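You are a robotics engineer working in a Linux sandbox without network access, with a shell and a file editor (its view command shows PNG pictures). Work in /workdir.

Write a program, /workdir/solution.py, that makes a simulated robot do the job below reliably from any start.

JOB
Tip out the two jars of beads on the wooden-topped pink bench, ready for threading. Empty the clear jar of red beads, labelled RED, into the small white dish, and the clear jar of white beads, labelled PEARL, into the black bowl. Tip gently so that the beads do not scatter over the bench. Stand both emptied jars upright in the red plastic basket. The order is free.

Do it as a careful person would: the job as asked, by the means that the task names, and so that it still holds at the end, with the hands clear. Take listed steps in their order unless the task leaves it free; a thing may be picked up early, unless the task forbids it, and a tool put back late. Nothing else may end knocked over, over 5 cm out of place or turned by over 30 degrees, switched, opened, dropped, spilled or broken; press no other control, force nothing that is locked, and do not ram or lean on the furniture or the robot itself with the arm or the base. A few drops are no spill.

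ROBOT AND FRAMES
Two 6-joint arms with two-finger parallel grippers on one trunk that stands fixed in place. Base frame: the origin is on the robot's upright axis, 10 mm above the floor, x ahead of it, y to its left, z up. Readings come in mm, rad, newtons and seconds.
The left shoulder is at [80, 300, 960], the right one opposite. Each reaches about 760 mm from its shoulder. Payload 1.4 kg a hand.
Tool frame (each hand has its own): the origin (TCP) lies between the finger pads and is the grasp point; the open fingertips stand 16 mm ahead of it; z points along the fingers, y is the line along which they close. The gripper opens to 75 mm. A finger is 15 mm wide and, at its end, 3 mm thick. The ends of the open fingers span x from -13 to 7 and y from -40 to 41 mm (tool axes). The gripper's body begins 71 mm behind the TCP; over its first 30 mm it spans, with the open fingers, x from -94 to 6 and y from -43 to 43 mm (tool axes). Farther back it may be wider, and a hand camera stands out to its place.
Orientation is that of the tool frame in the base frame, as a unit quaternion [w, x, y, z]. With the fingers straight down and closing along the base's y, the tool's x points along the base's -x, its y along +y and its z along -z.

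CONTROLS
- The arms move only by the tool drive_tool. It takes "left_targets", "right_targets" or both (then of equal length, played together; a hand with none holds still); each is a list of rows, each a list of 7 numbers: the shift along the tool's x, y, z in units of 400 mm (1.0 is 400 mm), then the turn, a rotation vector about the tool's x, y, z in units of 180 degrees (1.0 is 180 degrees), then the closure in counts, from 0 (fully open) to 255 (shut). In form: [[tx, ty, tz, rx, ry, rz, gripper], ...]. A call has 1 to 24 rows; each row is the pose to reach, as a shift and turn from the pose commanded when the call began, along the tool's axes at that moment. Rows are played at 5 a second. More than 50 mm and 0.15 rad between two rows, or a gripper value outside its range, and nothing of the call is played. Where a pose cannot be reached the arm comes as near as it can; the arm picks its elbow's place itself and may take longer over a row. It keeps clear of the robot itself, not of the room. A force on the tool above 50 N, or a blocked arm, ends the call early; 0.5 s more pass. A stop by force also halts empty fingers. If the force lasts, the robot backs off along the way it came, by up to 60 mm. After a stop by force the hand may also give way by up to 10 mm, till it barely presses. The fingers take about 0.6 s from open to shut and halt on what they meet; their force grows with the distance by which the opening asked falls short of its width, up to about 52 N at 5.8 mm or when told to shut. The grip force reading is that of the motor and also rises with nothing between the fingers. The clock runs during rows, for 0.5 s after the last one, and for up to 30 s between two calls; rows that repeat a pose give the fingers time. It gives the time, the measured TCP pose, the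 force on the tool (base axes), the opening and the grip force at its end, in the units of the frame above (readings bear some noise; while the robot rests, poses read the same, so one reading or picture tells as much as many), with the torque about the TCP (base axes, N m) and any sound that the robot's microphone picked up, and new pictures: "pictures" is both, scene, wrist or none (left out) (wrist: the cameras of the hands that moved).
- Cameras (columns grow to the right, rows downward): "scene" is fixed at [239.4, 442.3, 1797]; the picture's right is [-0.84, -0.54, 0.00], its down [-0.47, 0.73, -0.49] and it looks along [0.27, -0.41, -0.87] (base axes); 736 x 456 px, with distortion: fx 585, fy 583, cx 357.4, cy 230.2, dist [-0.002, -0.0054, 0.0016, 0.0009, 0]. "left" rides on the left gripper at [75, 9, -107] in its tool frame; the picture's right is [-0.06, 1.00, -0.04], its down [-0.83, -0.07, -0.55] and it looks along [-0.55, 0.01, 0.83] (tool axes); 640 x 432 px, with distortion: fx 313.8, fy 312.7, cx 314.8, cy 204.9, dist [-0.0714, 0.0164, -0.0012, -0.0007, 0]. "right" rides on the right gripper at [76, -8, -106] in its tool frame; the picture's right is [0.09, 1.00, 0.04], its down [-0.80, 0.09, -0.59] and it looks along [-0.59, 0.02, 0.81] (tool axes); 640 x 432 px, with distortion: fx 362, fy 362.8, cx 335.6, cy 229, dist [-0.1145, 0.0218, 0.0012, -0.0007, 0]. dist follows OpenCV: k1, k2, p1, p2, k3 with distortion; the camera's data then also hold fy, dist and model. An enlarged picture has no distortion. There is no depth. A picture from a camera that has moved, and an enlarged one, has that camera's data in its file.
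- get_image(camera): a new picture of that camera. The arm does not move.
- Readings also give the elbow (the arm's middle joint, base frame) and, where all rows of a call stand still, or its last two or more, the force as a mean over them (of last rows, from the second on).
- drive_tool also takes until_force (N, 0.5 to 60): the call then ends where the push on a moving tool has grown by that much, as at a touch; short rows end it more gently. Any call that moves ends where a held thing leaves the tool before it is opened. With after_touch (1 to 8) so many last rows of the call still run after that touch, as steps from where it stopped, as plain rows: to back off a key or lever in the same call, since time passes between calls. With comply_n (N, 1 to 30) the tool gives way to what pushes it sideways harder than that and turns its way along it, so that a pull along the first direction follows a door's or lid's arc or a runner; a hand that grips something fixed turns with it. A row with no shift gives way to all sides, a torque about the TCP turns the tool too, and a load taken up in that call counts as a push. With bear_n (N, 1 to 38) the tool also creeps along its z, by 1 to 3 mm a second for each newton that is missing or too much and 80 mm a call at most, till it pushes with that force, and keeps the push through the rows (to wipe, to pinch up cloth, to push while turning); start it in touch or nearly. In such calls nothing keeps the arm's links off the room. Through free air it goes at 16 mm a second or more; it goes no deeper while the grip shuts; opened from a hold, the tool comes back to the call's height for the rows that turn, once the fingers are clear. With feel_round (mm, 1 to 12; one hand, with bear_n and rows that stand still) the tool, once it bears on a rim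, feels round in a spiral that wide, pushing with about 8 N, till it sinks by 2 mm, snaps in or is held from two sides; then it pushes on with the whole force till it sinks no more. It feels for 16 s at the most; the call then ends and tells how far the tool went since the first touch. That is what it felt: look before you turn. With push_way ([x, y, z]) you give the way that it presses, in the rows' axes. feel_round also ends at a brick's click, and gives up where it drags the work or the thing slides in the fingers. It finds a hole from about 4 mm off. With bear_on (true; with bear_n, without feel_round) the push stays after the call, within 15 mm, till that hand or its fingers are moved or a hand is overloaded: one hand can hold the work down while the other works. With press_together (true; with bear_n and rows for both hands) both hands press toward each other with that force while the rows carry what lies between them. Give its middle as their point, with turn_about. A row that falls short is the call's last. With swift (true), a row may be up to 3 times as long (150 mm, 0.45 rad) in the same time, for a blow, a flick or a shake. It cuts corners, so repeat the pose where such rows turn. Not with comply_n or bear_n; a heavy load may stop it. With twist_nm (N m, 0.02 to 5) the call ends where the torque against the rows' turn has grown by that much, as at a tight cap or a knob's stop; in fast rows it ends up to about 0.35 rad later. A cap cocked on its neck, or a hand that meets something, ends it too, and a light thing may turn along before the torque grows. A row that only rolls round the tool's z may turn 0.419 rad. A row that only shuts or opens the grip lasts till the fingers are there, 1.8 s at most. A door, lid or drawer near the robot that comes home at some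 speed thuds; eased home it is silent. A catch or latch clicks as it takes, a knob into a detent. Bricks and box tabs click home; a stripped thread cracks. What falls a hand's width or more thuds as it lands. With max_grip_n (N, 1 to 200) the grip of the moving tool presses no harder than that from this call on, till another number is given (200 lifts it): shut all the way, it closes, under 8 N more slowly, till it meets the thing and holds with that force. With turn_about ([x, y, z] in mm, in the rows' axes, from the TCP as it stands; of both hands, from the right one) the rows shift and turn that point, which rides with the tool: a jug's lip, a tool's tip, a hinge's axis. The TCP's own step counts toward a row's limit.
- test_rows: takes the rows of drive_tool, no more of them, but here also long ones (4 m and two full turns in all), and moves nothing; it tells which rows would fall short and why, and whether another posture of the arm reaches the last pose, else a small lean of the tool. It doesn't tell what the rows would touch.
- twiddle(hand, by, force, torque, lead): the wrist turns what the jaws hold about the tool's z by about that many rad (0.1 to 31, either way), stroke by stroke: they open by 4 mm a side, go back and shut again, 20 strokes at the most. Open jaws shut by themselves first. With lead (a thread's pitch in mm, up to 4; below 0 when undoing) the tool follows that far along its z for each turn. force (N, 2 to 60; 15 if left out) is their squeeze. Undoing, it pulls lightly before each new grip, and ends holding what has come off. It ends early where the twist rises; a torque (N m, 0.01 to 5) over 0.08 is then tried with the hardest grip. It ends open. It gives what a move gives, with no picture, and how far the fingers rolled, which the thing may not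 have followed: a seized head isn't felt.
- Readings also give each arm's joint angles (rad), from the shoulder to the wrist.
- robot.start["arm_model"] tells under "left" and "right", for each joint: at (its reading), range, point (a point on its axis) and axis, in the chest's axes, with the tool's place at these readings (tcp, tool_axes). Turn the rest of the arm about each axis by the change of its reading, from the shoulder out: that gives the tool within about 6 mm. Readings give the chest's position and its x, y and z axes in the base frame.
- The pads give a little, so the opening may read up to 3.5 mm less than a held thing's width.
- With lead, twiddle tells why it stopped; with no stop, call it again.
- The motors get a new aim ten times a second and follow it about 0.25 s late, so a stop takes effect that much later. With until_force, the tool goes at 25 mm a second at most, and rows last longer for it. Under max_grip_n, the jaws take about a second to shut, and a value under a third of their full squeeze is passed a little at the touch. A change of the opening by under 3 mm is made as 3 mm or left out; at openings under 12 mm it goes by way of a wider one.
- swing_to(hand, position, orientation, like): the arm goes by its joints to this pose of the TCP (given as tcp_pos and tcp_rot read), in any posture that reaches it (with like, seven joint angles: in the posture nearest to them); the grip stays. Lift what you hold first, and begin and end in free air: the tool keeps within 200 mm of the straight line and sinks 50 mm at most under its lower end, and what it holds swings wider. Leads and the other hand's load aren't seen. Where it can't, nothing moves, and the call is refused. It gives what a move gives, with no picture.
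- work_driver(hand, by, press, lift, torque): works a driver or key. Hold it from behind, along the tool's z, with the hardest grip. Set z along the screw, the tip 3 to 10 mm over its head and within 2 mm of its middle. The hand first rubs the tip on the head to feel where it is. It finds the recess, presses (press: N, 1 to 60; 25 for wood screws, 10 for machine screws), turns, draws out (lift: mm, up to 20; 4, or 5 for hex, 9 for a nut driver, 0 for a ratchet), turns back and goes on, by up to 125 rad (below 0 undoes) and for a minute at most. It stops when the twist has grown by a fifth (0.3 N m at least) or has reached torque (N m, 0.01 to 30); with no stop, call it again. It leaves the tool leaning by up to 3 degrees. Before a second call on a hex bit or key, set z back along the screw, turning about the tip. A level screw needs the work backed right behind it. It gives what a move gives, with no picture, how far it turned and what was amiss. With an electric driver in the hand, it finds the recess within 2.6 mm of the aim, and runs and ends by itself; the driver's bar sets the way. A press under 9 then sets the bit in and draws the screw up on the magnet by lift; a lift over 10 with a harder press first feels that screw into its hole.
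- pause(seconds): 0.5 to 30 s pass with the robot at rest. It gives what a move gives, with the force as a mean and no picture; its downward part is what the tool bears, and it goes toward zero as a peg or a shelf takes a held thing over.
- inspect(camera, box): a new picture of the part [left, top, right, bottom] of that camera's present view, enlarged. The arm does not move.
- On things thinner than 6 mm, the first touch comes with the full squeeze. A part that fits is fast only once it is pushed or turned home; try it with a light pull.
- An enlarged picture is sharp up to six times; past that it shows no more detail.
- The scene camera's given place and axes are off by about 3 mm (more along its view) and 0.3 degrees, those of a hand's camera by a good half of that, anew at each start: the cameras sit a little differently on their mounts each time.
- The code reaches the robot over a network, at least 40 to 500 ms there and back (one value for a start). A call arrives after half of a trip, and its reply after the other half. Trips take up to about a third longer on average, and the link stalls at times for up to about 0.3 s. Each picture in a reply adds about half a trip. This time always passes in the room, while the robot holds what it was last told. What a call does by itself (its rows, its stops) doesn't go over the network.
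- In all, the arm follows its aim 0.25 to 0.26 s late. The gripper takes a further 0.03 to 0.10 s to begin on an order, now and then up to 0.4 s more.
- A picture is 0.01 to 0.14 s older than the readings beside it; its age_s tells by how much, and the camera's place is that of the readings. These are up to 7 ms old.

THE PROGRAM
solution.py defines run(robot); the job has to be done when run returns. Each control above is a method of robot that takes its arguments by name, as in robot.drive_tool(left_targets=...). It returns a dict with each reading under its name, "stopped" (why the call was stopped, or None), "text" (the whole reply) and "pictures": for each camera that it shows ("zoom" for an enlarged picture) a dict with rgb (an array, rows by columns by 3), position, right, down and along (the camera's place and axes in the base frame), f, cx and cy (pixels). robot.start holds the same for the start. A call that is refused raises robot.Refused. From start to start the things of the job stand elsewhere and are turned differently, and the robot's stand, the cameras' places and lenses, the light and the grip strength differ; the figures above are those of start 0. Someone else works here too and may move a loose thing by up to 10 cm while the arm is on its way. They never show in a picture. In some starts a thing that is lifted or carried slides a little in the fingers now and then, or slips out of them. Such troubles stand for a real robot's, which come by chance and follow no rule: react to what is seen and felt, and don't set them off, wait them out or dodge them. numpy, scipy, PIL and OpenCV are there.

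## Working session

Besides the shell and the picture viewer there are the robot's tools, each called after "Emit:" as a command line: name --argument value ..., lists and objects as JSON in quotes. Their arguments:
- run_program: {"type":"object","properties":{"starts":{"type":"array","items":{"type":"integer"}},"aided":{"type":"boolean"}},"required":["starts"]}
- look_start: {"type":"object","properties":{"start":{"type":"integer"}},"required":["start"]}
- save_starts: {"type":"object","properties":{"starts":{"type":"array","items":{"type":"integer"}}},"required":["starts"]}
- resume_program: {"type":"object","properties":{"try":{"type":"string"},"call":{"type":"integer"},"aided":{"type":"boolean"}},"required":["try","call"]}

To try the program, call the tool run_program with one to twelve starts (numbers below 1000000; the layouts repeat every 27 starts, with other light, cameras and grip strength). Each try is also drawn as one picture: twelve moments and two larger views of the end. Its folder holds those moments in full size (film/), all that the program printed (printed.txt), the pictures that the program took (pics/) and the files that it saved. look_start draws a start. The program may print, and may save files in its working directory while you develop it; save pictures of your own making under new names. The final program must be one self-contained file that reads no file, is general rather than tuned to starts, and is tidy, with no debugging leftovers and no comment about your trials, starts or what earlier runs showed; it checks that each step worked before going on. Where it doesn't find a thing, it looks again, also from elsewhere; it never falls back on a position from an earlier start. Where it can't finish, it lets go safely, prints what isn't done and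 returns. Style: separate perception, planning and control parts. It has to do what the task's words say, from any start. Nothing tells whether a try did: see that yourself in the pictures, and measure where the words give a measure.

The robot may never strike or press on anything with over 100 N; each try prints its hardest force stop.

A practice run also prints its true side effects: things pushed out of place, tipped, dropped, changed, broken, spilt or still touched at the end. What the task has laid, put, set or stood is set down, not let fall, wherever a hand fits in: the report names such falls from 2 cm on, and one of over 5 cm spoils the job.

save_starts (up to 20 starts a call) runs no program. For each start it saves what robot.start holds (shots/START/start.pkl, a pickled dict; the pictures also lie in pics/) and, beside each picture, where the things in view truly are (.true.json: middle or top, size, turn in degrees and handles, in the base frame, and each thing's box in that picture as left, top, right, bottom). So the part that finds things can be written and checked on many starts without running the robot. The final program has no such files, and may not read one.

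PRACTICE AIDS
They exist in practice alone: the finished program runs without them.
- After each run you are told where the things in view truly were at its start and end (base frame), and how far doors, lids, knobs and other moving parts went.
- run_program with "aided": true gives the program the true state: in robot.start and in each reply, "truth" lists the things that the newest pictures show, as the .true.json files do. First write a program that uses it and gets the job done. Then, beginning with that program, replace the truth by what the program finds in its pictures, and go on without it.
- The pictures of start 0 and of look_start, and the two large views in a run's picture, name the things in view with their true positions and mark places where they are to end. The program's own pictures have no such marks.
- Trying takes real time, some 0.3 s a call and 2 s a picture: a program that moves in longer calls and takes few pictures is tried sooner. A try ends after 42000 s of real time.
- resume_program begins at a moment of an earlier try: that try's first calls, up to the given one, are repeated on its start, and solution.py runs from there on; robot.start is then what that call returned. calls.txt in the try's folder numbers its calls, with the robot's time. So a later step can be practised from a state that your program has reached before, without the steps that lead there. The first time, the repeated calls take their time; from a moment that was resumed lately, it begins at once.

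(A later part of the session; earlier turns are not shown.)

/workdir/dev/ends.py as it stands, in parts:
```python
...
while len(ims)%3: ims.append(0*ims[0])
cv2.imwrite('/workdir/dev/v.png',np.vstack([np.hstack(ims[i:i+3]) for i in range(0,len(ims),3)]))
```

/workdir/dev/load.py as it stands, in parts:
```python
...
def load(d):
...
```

```bash
cd /workdir; sed -n 130,259p runs/021_start1008/calls.txt | cut -c1-60 | tr '\n' ';'; python3 - <<'E'
import cv2, numpy as np
ns=[103,118,135,140,143,183,186,189,216,219,222,235]
ims=[]
for n in ns:
    im=cv2.imread(f'runs/021_start1008/pics/{n:03d}_scene.png')
    im=cv2.resize(im,(640,int(640*im.shape[0]/im.shape[1])))
    c=np.zeros((400,640,3),np.uint8); h=min(400,im.shape[0]); c[:h]=im[:h]
    cv2.putText(c,str(n),(5,25),0,0.9,(0,255,255),2); ims.append(c)
cv2.imwrite('dev/v.png',np.vstack([np.hstack(ims[i:i+3]) for i in range(0,12,3)]))
E
```

```text
130 275.2 s get_image;131 285.9 s drive_tool;132 286.1 s get_image;133 288.7 s drive_tool;134 289.7 s drive_tool;135 290.8 s drive_tool;136 291.9 s drive_tool;137 293.0 s drive_tool;138 294.1 s drive_tool;139 295.1 s drive_tool;140 296.8 s drive_tool;141 298.5 s drive_tool;142 298.6 s get_image;143 300.6 s drive_tool;144 302.3 s drive_tool;145 302.5 s get_image;146 306.5 s drive_tool;147 310.2 s drive_tool;148 310.3 s get_image;149 313.3 s drive_tool;150 313.4 s get_image;151 316.4 s drive_tool;152 319.4 s drive_tool;153 319.5 s get_image;154 323.3 s drive_tool;155 323.5 s get_image;156 326.6 s drive_tool;157 329.5 s drive_tool;158 329.6 s get_image;159 343.9 s drive_tool;160 344.1 s get_image;161 344.4 s get_image;162 347.2 s drive_tool;163 347.4 s get_image;164 347.6 s get_image;165 349.8 s drive_tool;166 350.0 s get_image;167 352.1 s drive_tool;168 352.3 s get_image;169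 354.2 s drive_tool;170 354.3 s get_image;171 357.1 s drive_tool;172 358.9 s drive_tool;173 359.1 s get_image;174 370.3 s drive_tool;175 371.1 s swing_to;176 373.2 s drive_tool;177 373.4 s get_image;178 376.4 s drive_tool;179 376.6 s get_image;180 379.4 s drive_tool;181 379.5 s get_image;182 383.3 s drive_tool;183 386.8 s drive_tool;184 390.2 s drive_tool;185 390.4 s get_image;186 393.3 s drive_tool;187 393.5 s get_image;188 397.7 s drive_tool;189 397.8 s get_image;190 413.5 s drive_tool;191 413.7 s get_image;192 414.0 s get_image;193 416.9 s drive_tool;194 417.1 s get_image;195 417.3 s get_image;196 419.5 s drive_tool;197 419.7 s get_image;198 421.6 s drive_tool;199 421.8 s get_image;200 423.7 s drive_tool;201 423.9 s get_image;202 425.4 s drive_tool;203 427.5 s drive_tool;204 429.4 s drive_tool;205 429.5 s get_image;206 437.4 s drive_tool;207 437.6 s get_image;208 438.8 s get_image;209 442.1 s drive_tool;210 445.2 s drive_tool;211 445.4 s get_image;212 446.6 s get_image;213 450.5 s drive_tool;214 450.6 s get_image;215 452.0 s get_image;216 453.2 s drive_tool;217 457.5 s drive_tool;218 461.7 s drive_tool;219 466.0 s drive_tool;220 467.6 s pause;221 467.8 s get_image;222 472.5 s drive_tool;223 476.2 s drive_tool;224 476.3 s get_image;225 482.7 s drive_tool;226 486.0 s drive_tool;227 486.2 s get_image;228 487.3 s get_image;229 490.0 s drive_tool;230 490.3 s get_image;231 491.5 s get_image;232 494.8 s drive_tool;233 495.9 s drive_tool;234 496.9 s drive_tool;235 498.0 s drive_tool;236 499.1 s drive_tool;237 500.3 s drive_tool;238 501.4 s drive_tool;239 503.3 s drive_tool;240 506.4 s drive_tool;241 506.6 s get_image;242 509.9 s drive_tool;243 512.8 s drive_tool;244 512.9 s get_image;245 513.9 s swing_to;246 514.1 s get_image;247 517.8 s drive_tool;248 517.9 s get_image;249 521.3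 s drive_tool;250 521.4 s get_image;251 524.6 s drive_tool;252 527.5 s drive_tool;253 527.6 s get_image;254 531.8 s drive_tool;255 532.0 s get_image;256 536.5 s drive_tool;257 536.6 s get_image;258 541.7 s drive_tool;259 541.8 s get_image;
```

View /workdir/dev/v.png

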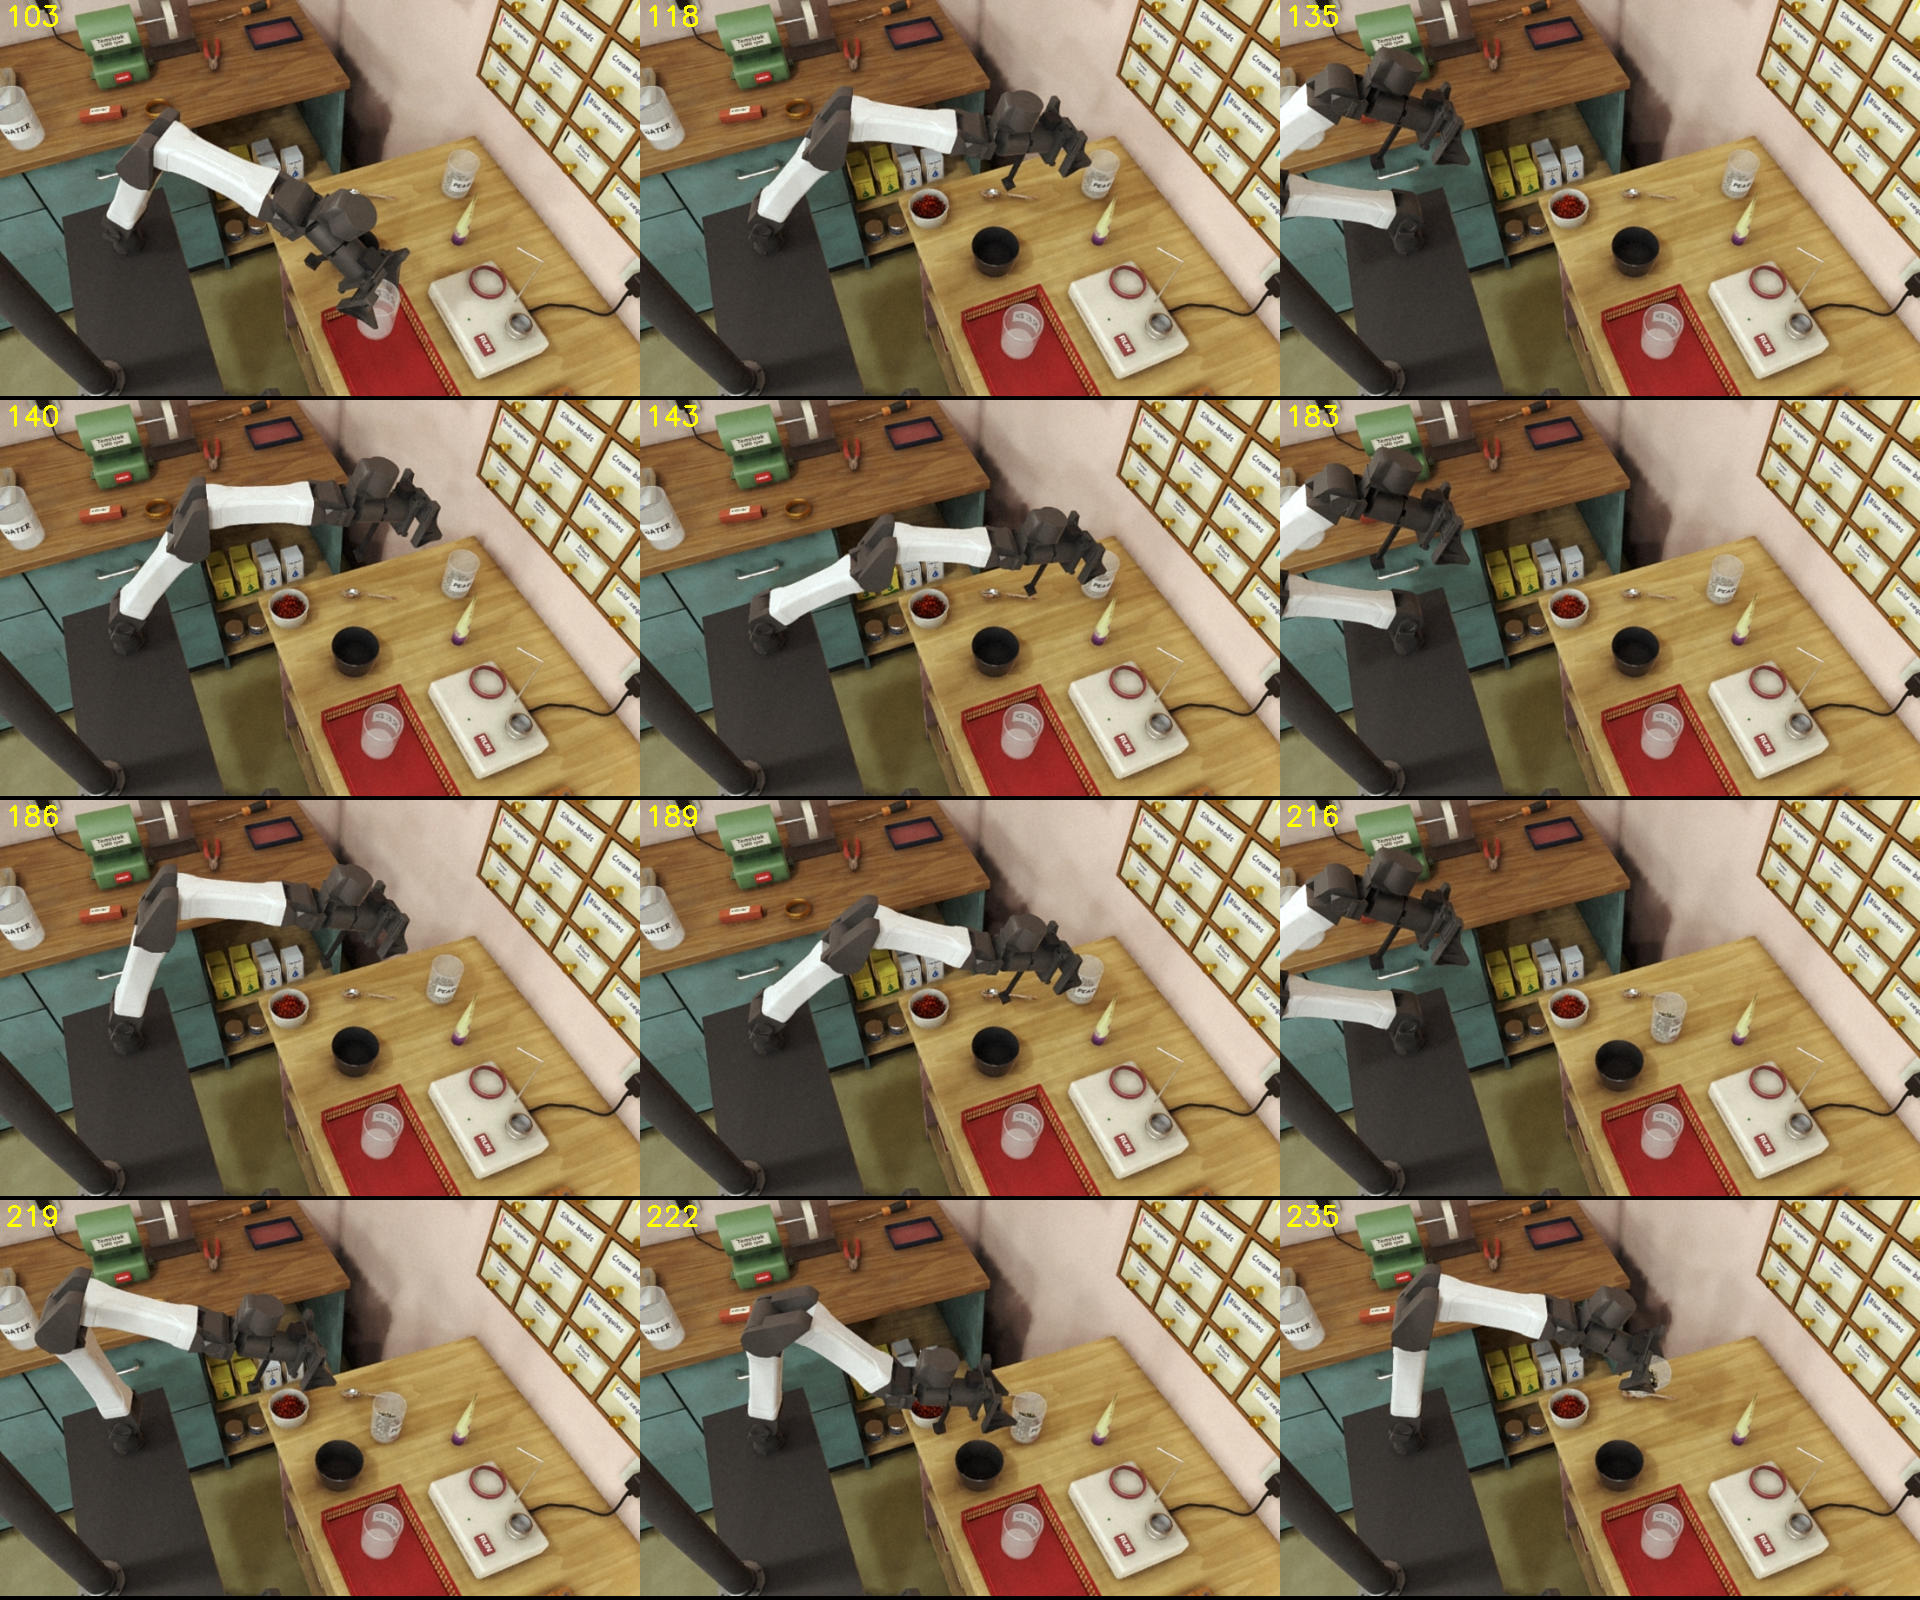

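```bash
cd /workdir && python3 - <<'E'
import cv2, numpy as np, json
ns=[195,198,203,205,207,212]
ims=[]
for n in ns:
    im=cv2.imread(f'runs/021_start1008/pics/{n:03d}_left.png')
    j=json.load(open(f'runs/021_start1008/pics/{n:03d}_left.json')); print(n,j['position'],j['along'])
    c=cv2.resize(im,(520,351))
    cv2.putText(c,str(n),(5,25),0,0.9,(0,255,255),2); ims.append(c)
cv2.imwrite('dev/v.png',np.vstack([np.hstack(ims[i:i+3]) for i in range(0,6,3)]))
E
ls runs/021_start1008/film; wc -l parts/*.py
```

```text
195 [646.4, 166.2, 913.2] [0.9063, -0.1299, 0.4023]
198 [637.6, 164.1, 944.0] [0.9063, -0.1376, 0.3998]
203 [408.2, 61.9, 1124.6] [0.9631, 0.2198, -0.1555]
205 [130.9, 62.3, 1178.4] [0.801, 0.2028, -0.5632]
207 [292.6, 238.6, 1350.2] [0.6375, -0.0588, -0.7682]
212 [211.8, 26.9, 1236.9] [0.4122, -0.2758, -0.8683]
00_0s.png
01_35s.png
02_75s.png
03_131s.png
04_174s.png
05_216s.png
06_302s.png
07_390s.png
08_447s.png
09_476s.png
10_513s.png
11_542s.png
   292 parts/a_model.py
   134 parts/b1_views.py
   288 parts/b2_things.py
   123 parts/b3_fit.py
   122 parts/b4_bench.py
   147 parts/b5_survey.py
   231 parts/c1_world.py
   170 parts/c2_plan.py
   155 parts/d_control.py
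   424 parts/e_job.py
  2086 total
```

View /workdir/dev/v.png

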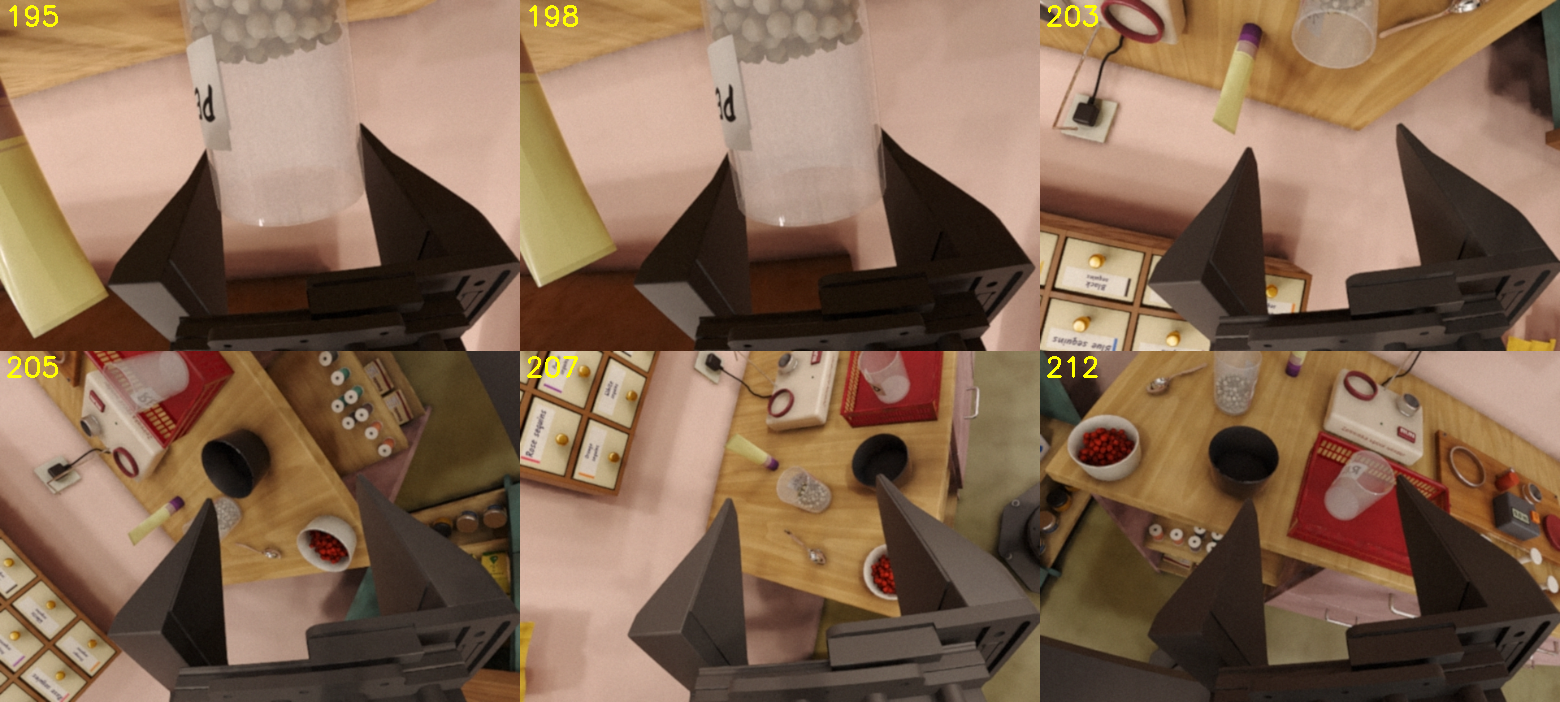

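```bash
cd /workdir && cat parts/e_job.py
```

```text
# ----------------------------------------------------------------------- job

class Job:
    """Surveys the bench, then takes each jar through its steps."""

    MOST_STEPS, MOST_LOOKS = 30, 3

    def __init__(self, robot):
        self.robot = robot
        self.arms = {hand: Arm(robot, hand) for hand in HANDS}
        self.models = [arm.model for arm in self.arms.values()]
        self.scene_error = Estimate(np.zeros(6), [0.3 * DEG] * 3 + [3, 3, 5])
        self.survey = Survey()
        self.watch = None
        self.room = self.high_air = Room.unseen(self.models)
        self.random = np.random.default_rng(0)
        self.workers = []               # the models of the arms near enough to the work
        self.arm = None                 # the arm that is out of its rest
        self.held = self.grasp = None   # the jar in its hand, and the tool's pose in that jar's frame
        self.emptied = set()            # jars that have been tipped out
        self.tipped = set()             # jars that have been tipped, if perhaps in vain
        self.missing = {}               # things that have to be found again, and how often each was looked for
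        self.trusted = set()            # things that seemed moved once, and were not
        self.disturbed = False          # whether the bench has changed since it was last looked over
        self.snags = []                 # tool poses at which a hand was hindered

    @property
    def standing(self):
        return [thing for thing in self.survey.things if thing is not self.held]

    @property
    def carried(self):
        return self.held.spheres(self.grasp) if self.held else NOTHING

    @property
    def unfinished(self):
        return [jar for jar in self.survey.jars if jar is self.held or jar in self.missing or jar.fallen
                or jar not in self.emptied or not self.survey.in_basket(jar)]

    @property
    def sought(self):
        return [thing for thing, looks in self.missing.items() if looks < self.MOST_LOOKS]

    def planner(self, jar):
        vessel = None if jar in self.emptied else self.survey.vessel_for(jar)
        return Planner(self.workers, self.room, self.survey, self.snags, jar, vessel)

    # Looking

    def _without_arms(self, view, arms):
        for arm in arms:
            centres, radii = arm.model.spheres(arm.posture, self.carried if arm is self.arm else NOTHING)
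            view.hide(centres, radii + 6)
        return view

    def scene_view(self):
        picture = self.robot.get_image(camera="scene")["pictures"]["scene"]
        picture['state'] = [a.posture for a in self.arms.values()], self.scene_error.value.copy()  #dbg
        return self._without_arms(SceneView(picture, self.scene_error), self.arms.values())

    def hand_view(self):
        return self._without_arms(self.arm.look(), [arm for arm in self.arms.values() if arm is not self.arm])

    def lookout_views(self, model, middle, count):
        """Views of the bench around `middle` from fresh postures of one arm."""
        self.use(model.hand)
        views = []
        space = Space(model, [self.high_air, self.room])
        for posture in plan_lookouts(space, self.hand_view(), middle, count, self.random):
            with suppress(StepFailed):
                self.go_to(posture)
                views.append(self.hand_view())
        return views

    def survey_bench(self):
        """Look at the bench from all sides, and from more if a thing is not found."""
        for arm in self.arms.values():
            self.rise(arm)
        self.survey.glance(self.scene_view())
        self.workers = [model for model in self.models if norm((self.survey.middle - model.base)[:2]) < 800]
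        for tries_left in (2, 1, 0):
            for model in self.workers:
                self.survey.views += self.lookout_views(model, self.survey.middle, 13 - 3 * len(self.workers))
            try:
                self.survey.measure()
                break
            except StepFailed:
                if not tries_left:
                    raise
        self.watch = Watch(self.survey.views[0], self.survey)
        self.survey.views.clear()
        self.room = Room.surveyed(self.models, self.survey.bench, self.survey.things)

    def miss(self, things, reason):
        """Break off the step, so that the bench is looked over and these things are found again."""
        self.missing = dict.fromkeys(things, 0) | self.missing
        self.disturbed = True
        raise StepFailed(reason)

    def nodding_views(self):
        """Views of the held jar against other backgrounds; the hand comes back to where it is."""
        start, views = self.arm.posture, []
        for posture in (*plan_nods(self.space, start, self.random), start):
            self.go_to(posture, 8)
            views.append(self.hand_view())
            snap(self, [0])  #dbg
        return views

    def look_at_hold(self):
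        """See how the jar sits in the fingers, with more views if in doubt; gives the hand's view past the jar."""
        jar, views = HeldJar(self.held), [self.hand_view()]
        grasp, clear = jar.seat(views, self.grasp)
        in_doubt = not clear or grasps_differ(grasp, self.grasp)
        if in_doubt and self.space.clearance(self.arm.posture) > 15:
            say('  doubt', (grasp_numbers(grasp) - grasp_numbers(self.grasp)) / [DEG, 1, 1, DEG], NearJar.last)  #dbg
            views = self.nodding_views()
            grasp, clear = jar.seat(views, self.grasp)
        say('  seat', (grasp_numbers(grasp) - grasp_numbers(self.grasp)) / [DEG, 1, 1, DEG], NearJar.last, self.arm.opening)  #dbg
        if clear:
            self.grasp = grasp
        view = views[-1]
        view.hide(apply(view.tool, self.carried[:, :3]), self.carried[:, 3])
        return view

    def look_around(self, aim=None):
        """Check that the jar sits as it sat, and the things stand where they stood, above all the one aimed at."""
        grasp = self.grasp
        view = self.look_at_hold() if self.held else self.hand_view()
        scene = self.scene_view()
        snap(self, [scene, view])  #dbg
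        if self.watch.bared(scene).sum() > 60:
            self.miss(self.watch.gone(scene, self.standing), "something on the bench has been moved")
        if aim and aim not in self.trusted and self.survey.has_left(aim, [scene, view], self.standing):
            self.miss([aim], f"the {aim.name} has been moved")
        if self.held and grasps_differ(grasp, self.grasp):
            raise StepFailed(f"the {self.held.name} has slid in the fingers")
        return view

    def look_again(self):
        """Get out of the scene camera's way and find what is missing, with a free hand also from elsewhere."""
        if self.held and any(self.missing[thing] for thing in self.sought):
            self.free_hand()
        spot = np.mean([thing.foot for thing in self.sought or self.standing], 0)
        views = []
        if self.held:
            self.go_to(plan_standby(self.space, self.grasp, self.watch.view.eye, spot, self.random), 25)
        else:
            views += self.lookout_views(min(self.workers, key=lambda model: norm(spot - model.base)), spot, 4)
            self.go_to(REST)
        scene = self.scene_view()
        snap(self, [scene])  #dbg
        self.missing = dict.fromkeys(self.watch.gone(scene, self.standing), 0) | self.missing
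        for thing in [thing for thing in self.standing if thing in self.sought]:
            before = thing.foot
            self.missing[thing] += 1
            others = set(self.standing) - set(self.missing)
            if self.survey.find_again(thing, views + [scene], 150 * self.missing[thing], others):
                del self.missing[thing]
                self.trusted |= {thing} if norm(thing.foot - before) < 6 else set()
        for thing in self.standing:
            self.watch.forget(thing)
        self.survey.bench.add_clutter(scene, self.watch.covered(scene))
        self.watch = Watch(scene, self.survey)
        self.room = Room.surveyed(self.models, self.survey.bench, self.survey.things)
        self.disturbed = False

    # Moving

    @property
    def space(self):
        return Space(self.arm.model, [self.room] + (self.standing if self.watch else []), self.carried)

    def rise(self, arm):
        """Lift a hand straight up from where it starts, and fold the arm."""
        start = arm.tool
        outward = rot(2, bearing(start[:3, 3] - arm.model.base))
        half = pose(outward @ rot(1, 172 * DEG), np.r_[start[:2, 3], 990])
        high = pose(outward @ rot(1, 140 * DEG), np.r_[start[:2, 3], 1110])
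        path = arm.model.solve(np.r_[straight(start, half), straight(half, high)])
        arm.follow(np.r_[path, Router(Space(arm.model, [self.room]), path[-1], REST, self.random).path()], 33)

    def use(self, hand):
        """Make this hand, or none, the one at work; the other one goes to its rest."""
        if self.arm is self.arms.get(hand):
            return
        if self.arm:
            self.go_to(REST)
        self.arm = self.arms.get(hand)
        if self.arm:
            self.arm.regain_command()

    def route(self, goal, margin=Router.MARGIN):
        upright = self.grasp[2, :3] if self.held else None
        return Router(self.space, self.arm.posture, goal, self.random, upright).path(margin)

    def go_to(self, posture, pace=33):
        self.arm.follow(self.route(posture), pace)

    def travel(self, tool, aim):
        """Bring the tool to a pose, with a look around before the last stretch."""
        path = self.route(self.arm.model.solve(tool))
        path = np.concatenate([np.linspace(a, b, 20) for a, b in zip(path, path[1:])])
        far = np.flatnonzero(norm(self.arm.model.forward(path)[:, :3, 3] - tool[:3, 3]) > 110)
        if len(far):
            self.arm.follow(path[:far[-1] + 1])
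            self.look_around(aim)
            path = path[far[-1]:]
        self.arm.follow(path, 15)
        self.arm.settle(tool)

    def let_go(self, jar):
        """Open the hand and draw it back from the jar."""
        arm = self.arm
        if self.held:
            self.survey.stand(jar, (arm.tool @ inverse(self.grasp))[:3, 3])
        self.held, arm.load = None, 0.0
        arm.release()
        if jar.distance(arm.tool[:3, 3]) < 8:
            stand = jar.facing(arm.tool[:3, 2], jar.foot)
            arm.move_straight(stand @ stand_off(inverse(stand) @ arm.tool, self.survey.hemmed_in(jar)), 6)

    # Steps

    def close_in(self, jar, step, back):
        """Guide the open fingers from the stand-off around the jar by the hand's camera; gives the jar's pose."""
        arm, grasp = self.arm, step.grasp
        foot, found = NearJar(jar).standing(self.look_around(), jar.foot, 6)
        say('  servo', foot - jar.foot, NearJar.last)  #dbg
        if not found:
            if jar not in self.trusted:
                self.miss([jar], f"the {jar.name} is not where it stood")
            foot = jar.foot
        for share in (0.9, 0.6, 0.3, 0) if norm((foot - jar.foot)[:2]) > 6 else (0.6, 0.3, 0):
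            stand = pose(step.target[:3, :3], foot)
            arm.move_straight(reach_for(arm.model, stand, grasp + share * (back - grasp)), 6)
            seen, found = NearJar(jar).standing(self.hand_view(), foot, 3)
            say('  servo', seen - foot, NearJar.last)  #dbg
            if found:
                foot = seen
        jar.put(np.r_[foot, 0])
        knuckle = arm.tool[:3, 3] - arm.model.tool[2] * arm.tool[:3, 2]
        arm.settle(reach_for(arm.model, jar.facing(foot - knuckle, foot), grasp))
        return jar.facing(arm.tool[:3, 2], foot)

    def pick(self, jar, step):
        """Take the jar by its sides and lift it."""
        arm, high = self.arm, self.survey.hemmed_in(jar)
        back = stand_off(step.grasp, high)
        self.travel(step.target @ back, None if jar.fallen else jar)
        stand = self.close_in(jar, step, back)
        snap(self, [self.hand_view()])  #dbg
        say('  at', (inverse(stand) @ arm.tool)[:3, 3], step.grasp[:3, 3], 'bend', arm.angles[2] - arm.model.crank)  #dbg
        if np.any(np.abs(inverse(stand) @ arm.tool)[:3, 3] > [30, 8, jar.height]):
            raise Hindered(f"the fingers did not get around the {jar.name}")
        arm.grip(25 if is_pinch(step.grasp) else 200)
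        say('  grip', arm.opening)  #dbg
        if not arm.holds_something:
            self.snags.append(arm.tool)
            self.miss([jar], f"the fingers missed the {jar.name}")
        self.held, self.grasp = jar, side_grasp(*grasp_numbers(inverse(stand) @ arm.tool))
        self.watch.forget(jar)
        arm.load = Jar.EMPTY_WEIGHT if jar in self.emptied else Jar.FULL_WEIGHT
        arm.move_straight(lifted(stand, high) @ self.grasp, 6)
        self.look_at_hold()
        snap(self, [0])  #dbg

    def pour(self, jar, step):
        """Lean the jar over its vessel, look once more before the beads run, tip it slowly, and right it again."""
        arm, vessel = self.arm, self.survey.vessel_for(jar)
        jars = pour_poses(jar, vessel, *step.target, Planner.TILTS)

        def path():
            return arm.model.solve(jars @ self.grasp)

        def tilt():
            return np.arccos(arm.tool[2, :3] @ self.grasp[2, :3])

        self.travel(jars[0] @ self.grasp, vessel)
        self.look_around(vessel)
        try:
            arm.follow(path()[:4], 12)
            self.look_around()
            if arm.model.leeway(path()[3:-1]).min() < 0:
                raise StepFailed(f"the {jar.name} cannot be tipped as it now sits in the fingers")
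            arm.settle(jars[3] @ self.grasp)
            self.watch.forget(vessel)
            arm.follow(path()[3:], 5)
            arm.load = Jar.EMPTY_WEIGHT
            self.robot.pause(seconds=1)
            self.look_at_hold()
            snap(self, [0])  #dbg
            say('  tilt', tilt() / DEG)  #dbg
            if tilt() < 113 * DEG:
                raise StepFailed(f"the {jar.name} was not tipped far enough")
        finally:
            if arm.holds_something:
                arm.follow(path()[:1 + np.sum(Planner.TILTS[1:] < tilt())][::-1], 15)
        if jar not in self.tipped and self.survey.looks_empty(vessel, self.scene_view()):
            self.tipped.add(jar)
            raise StepFailed(f"no beads show in the {vessel.name}")
        self.emptied.add(jar)

    def put_down(self, jar, step):
        """Lower the jar until it stands, let go of it, and see that it stays upright."""
        arm = self.arm
        above = lifted(step.target, high=step.action == "stow") @ self.grasp
        if step.action == "stow":
            self.travel(above, self.survey.basket)
            self.look_around(self.survey.basket)
        elif is_pinch(self.grasp):
            arm.follow(self.route(arm.model.solve(above), margin=10), 7)
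            self.look_at_hold()
        else:
            self.travel(above, None)
            self.look_around()
        arm.lower(step.target @ self.grasp)
        snap(self, [self.hand_view()])  #dbg
        self.let_go(jar)
        foot, found = NearJar(jar).standing(self.hand_view(), jar.foot, 6)
        snap(self, [0])  #dbg
        say('  stands', foot - jar.foot, NearJar.last, 'aim', step.target[:3, 3] - foot)  #dbg
        if not found:
            self.miss([jar], f"the {jar.name} is not seen upright where it was put")
        self.survey.stand(jar, foot)

    def free_hand(self):
        """Stand the held jar on the bench."""
        step = self.planner(self.held).way_out(self.arm.model, self.grasp)
        self.put_down(self.held, step)

    def next_step(self):
        """The jar that is safest to go on with and its next step, or None if there is none."""
        planners = [self.planner(jar) for jar in ([self.held] if self.held else self.unfinished)]
        steps = [(planner.jar, planner.next_step(self.arm.hand, self.grasp) if self.held else planner.next_step())
                 for planner in planners if not {planner.jar, planner.vessel or self.survey.basket} & set(self.missing)]
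        return min((item for item in steps if item[1].risk < Planner.MOST_RISK), key=lambda item: item[1].risk,
                   default=None)

    def take_step(self, jar, step):
        say('STEP', len(REC.log), jar.name, describe(step, self.arms[step.hand].model))  #dbg
        self.use(step.hand)
        try:
            {"pick": self.pick, "pour": self.pour}.get(step.action, self.put_down)(jar, step)
        except StepFailed as failure:
            if isinstance(failure, Hindered) and self.arm.holds_something == bool(self.held):
                self.snags.append(self.arm.tool)
            if not self.held:
                self.let_go(jar)
            raise

    def check_hold(self):
        if self.held and not self.arm.holds_something:
            jar = self.held
            self.missing[jar] = 0
            self.let_go(jar)
            raise StepFailed(f"the {jar.name} has slipped out of the fingers")

    def inspect(self):
        """Look the bench over once more unless the scene camera sees both jars stand finished in the basket."""
        views = [self.scene_view()]
        finished = [jar for jar in self.survey.jars if jar not in self.unfinished]
        seen = [jar for jar in finished if self.survey.find_again(jar, views, 20, self.standing)]
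        if seen != self.survey.jars:
            self.miss(set(self.survey.jars) - set(seen), "a jar is not seen in the basket")

    def work(self):
        """Take steps until there is none left to take, and end with the hands at rest."""
        self.survey_bench()
        inspected = False
        for _ in range(self.MOST_STEPS):
            try:
                self.check_hold()
                if self.disturbed or self.sought:
                    self.look_again()
                elif step := self.next_step():
                    inspected = False
                    self.take_step(*step)
                elif self.held:
                    self.free_hand()
                else:
                    self.use(None)
                    if inspected:
                        return
                    inspected = True
                    self.inspect()
            except StepFailed as failure:
                say('FAILED', failure)  #dbg
                print(f"Planning anew: {failure}.")
        raise StepFailed("too many steps have failed")

    def give_up(self):
        """Stand a held jar on the bench, and take the hands away."""
        for _ in range(3):
            with suppress(StepFailed):
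                self.check_hold()
                if self.held and self.disturbed:
                    self.look_again()
                if self.held:
                    self.free_hand()
                self.use(None)

    def report(self):
        """Print what is not done."""
        scene = self.scene_view()
        snap(self, [scene])  #dbg
        for jar in self.survey.jars:
            vessel = self.survey.vessel_for(jar)
            if jar not in self.emptied or self.survey.looks_empty(vessel, scene):
                print(f"Not done: no beads have been tipped into the {vessel.name}.")
            if jar in self.unfinished:
                print(f"Not done: the {jar.name} does not stand empty in the basket.")


def run(robot):
    job = Job(robot)
    try:
        job.work()
    except Exception as failure:  # whatever it is, the hands have to end empty and clear
        say(traceback.format_exc())  #dbg
        print(f"Giving up: {failure}.")
        job.give_up()
    job.report()
```

```bash
cd /workdir; cmp solution.py dev/final_v7.py && echo same
```

```text
same
```

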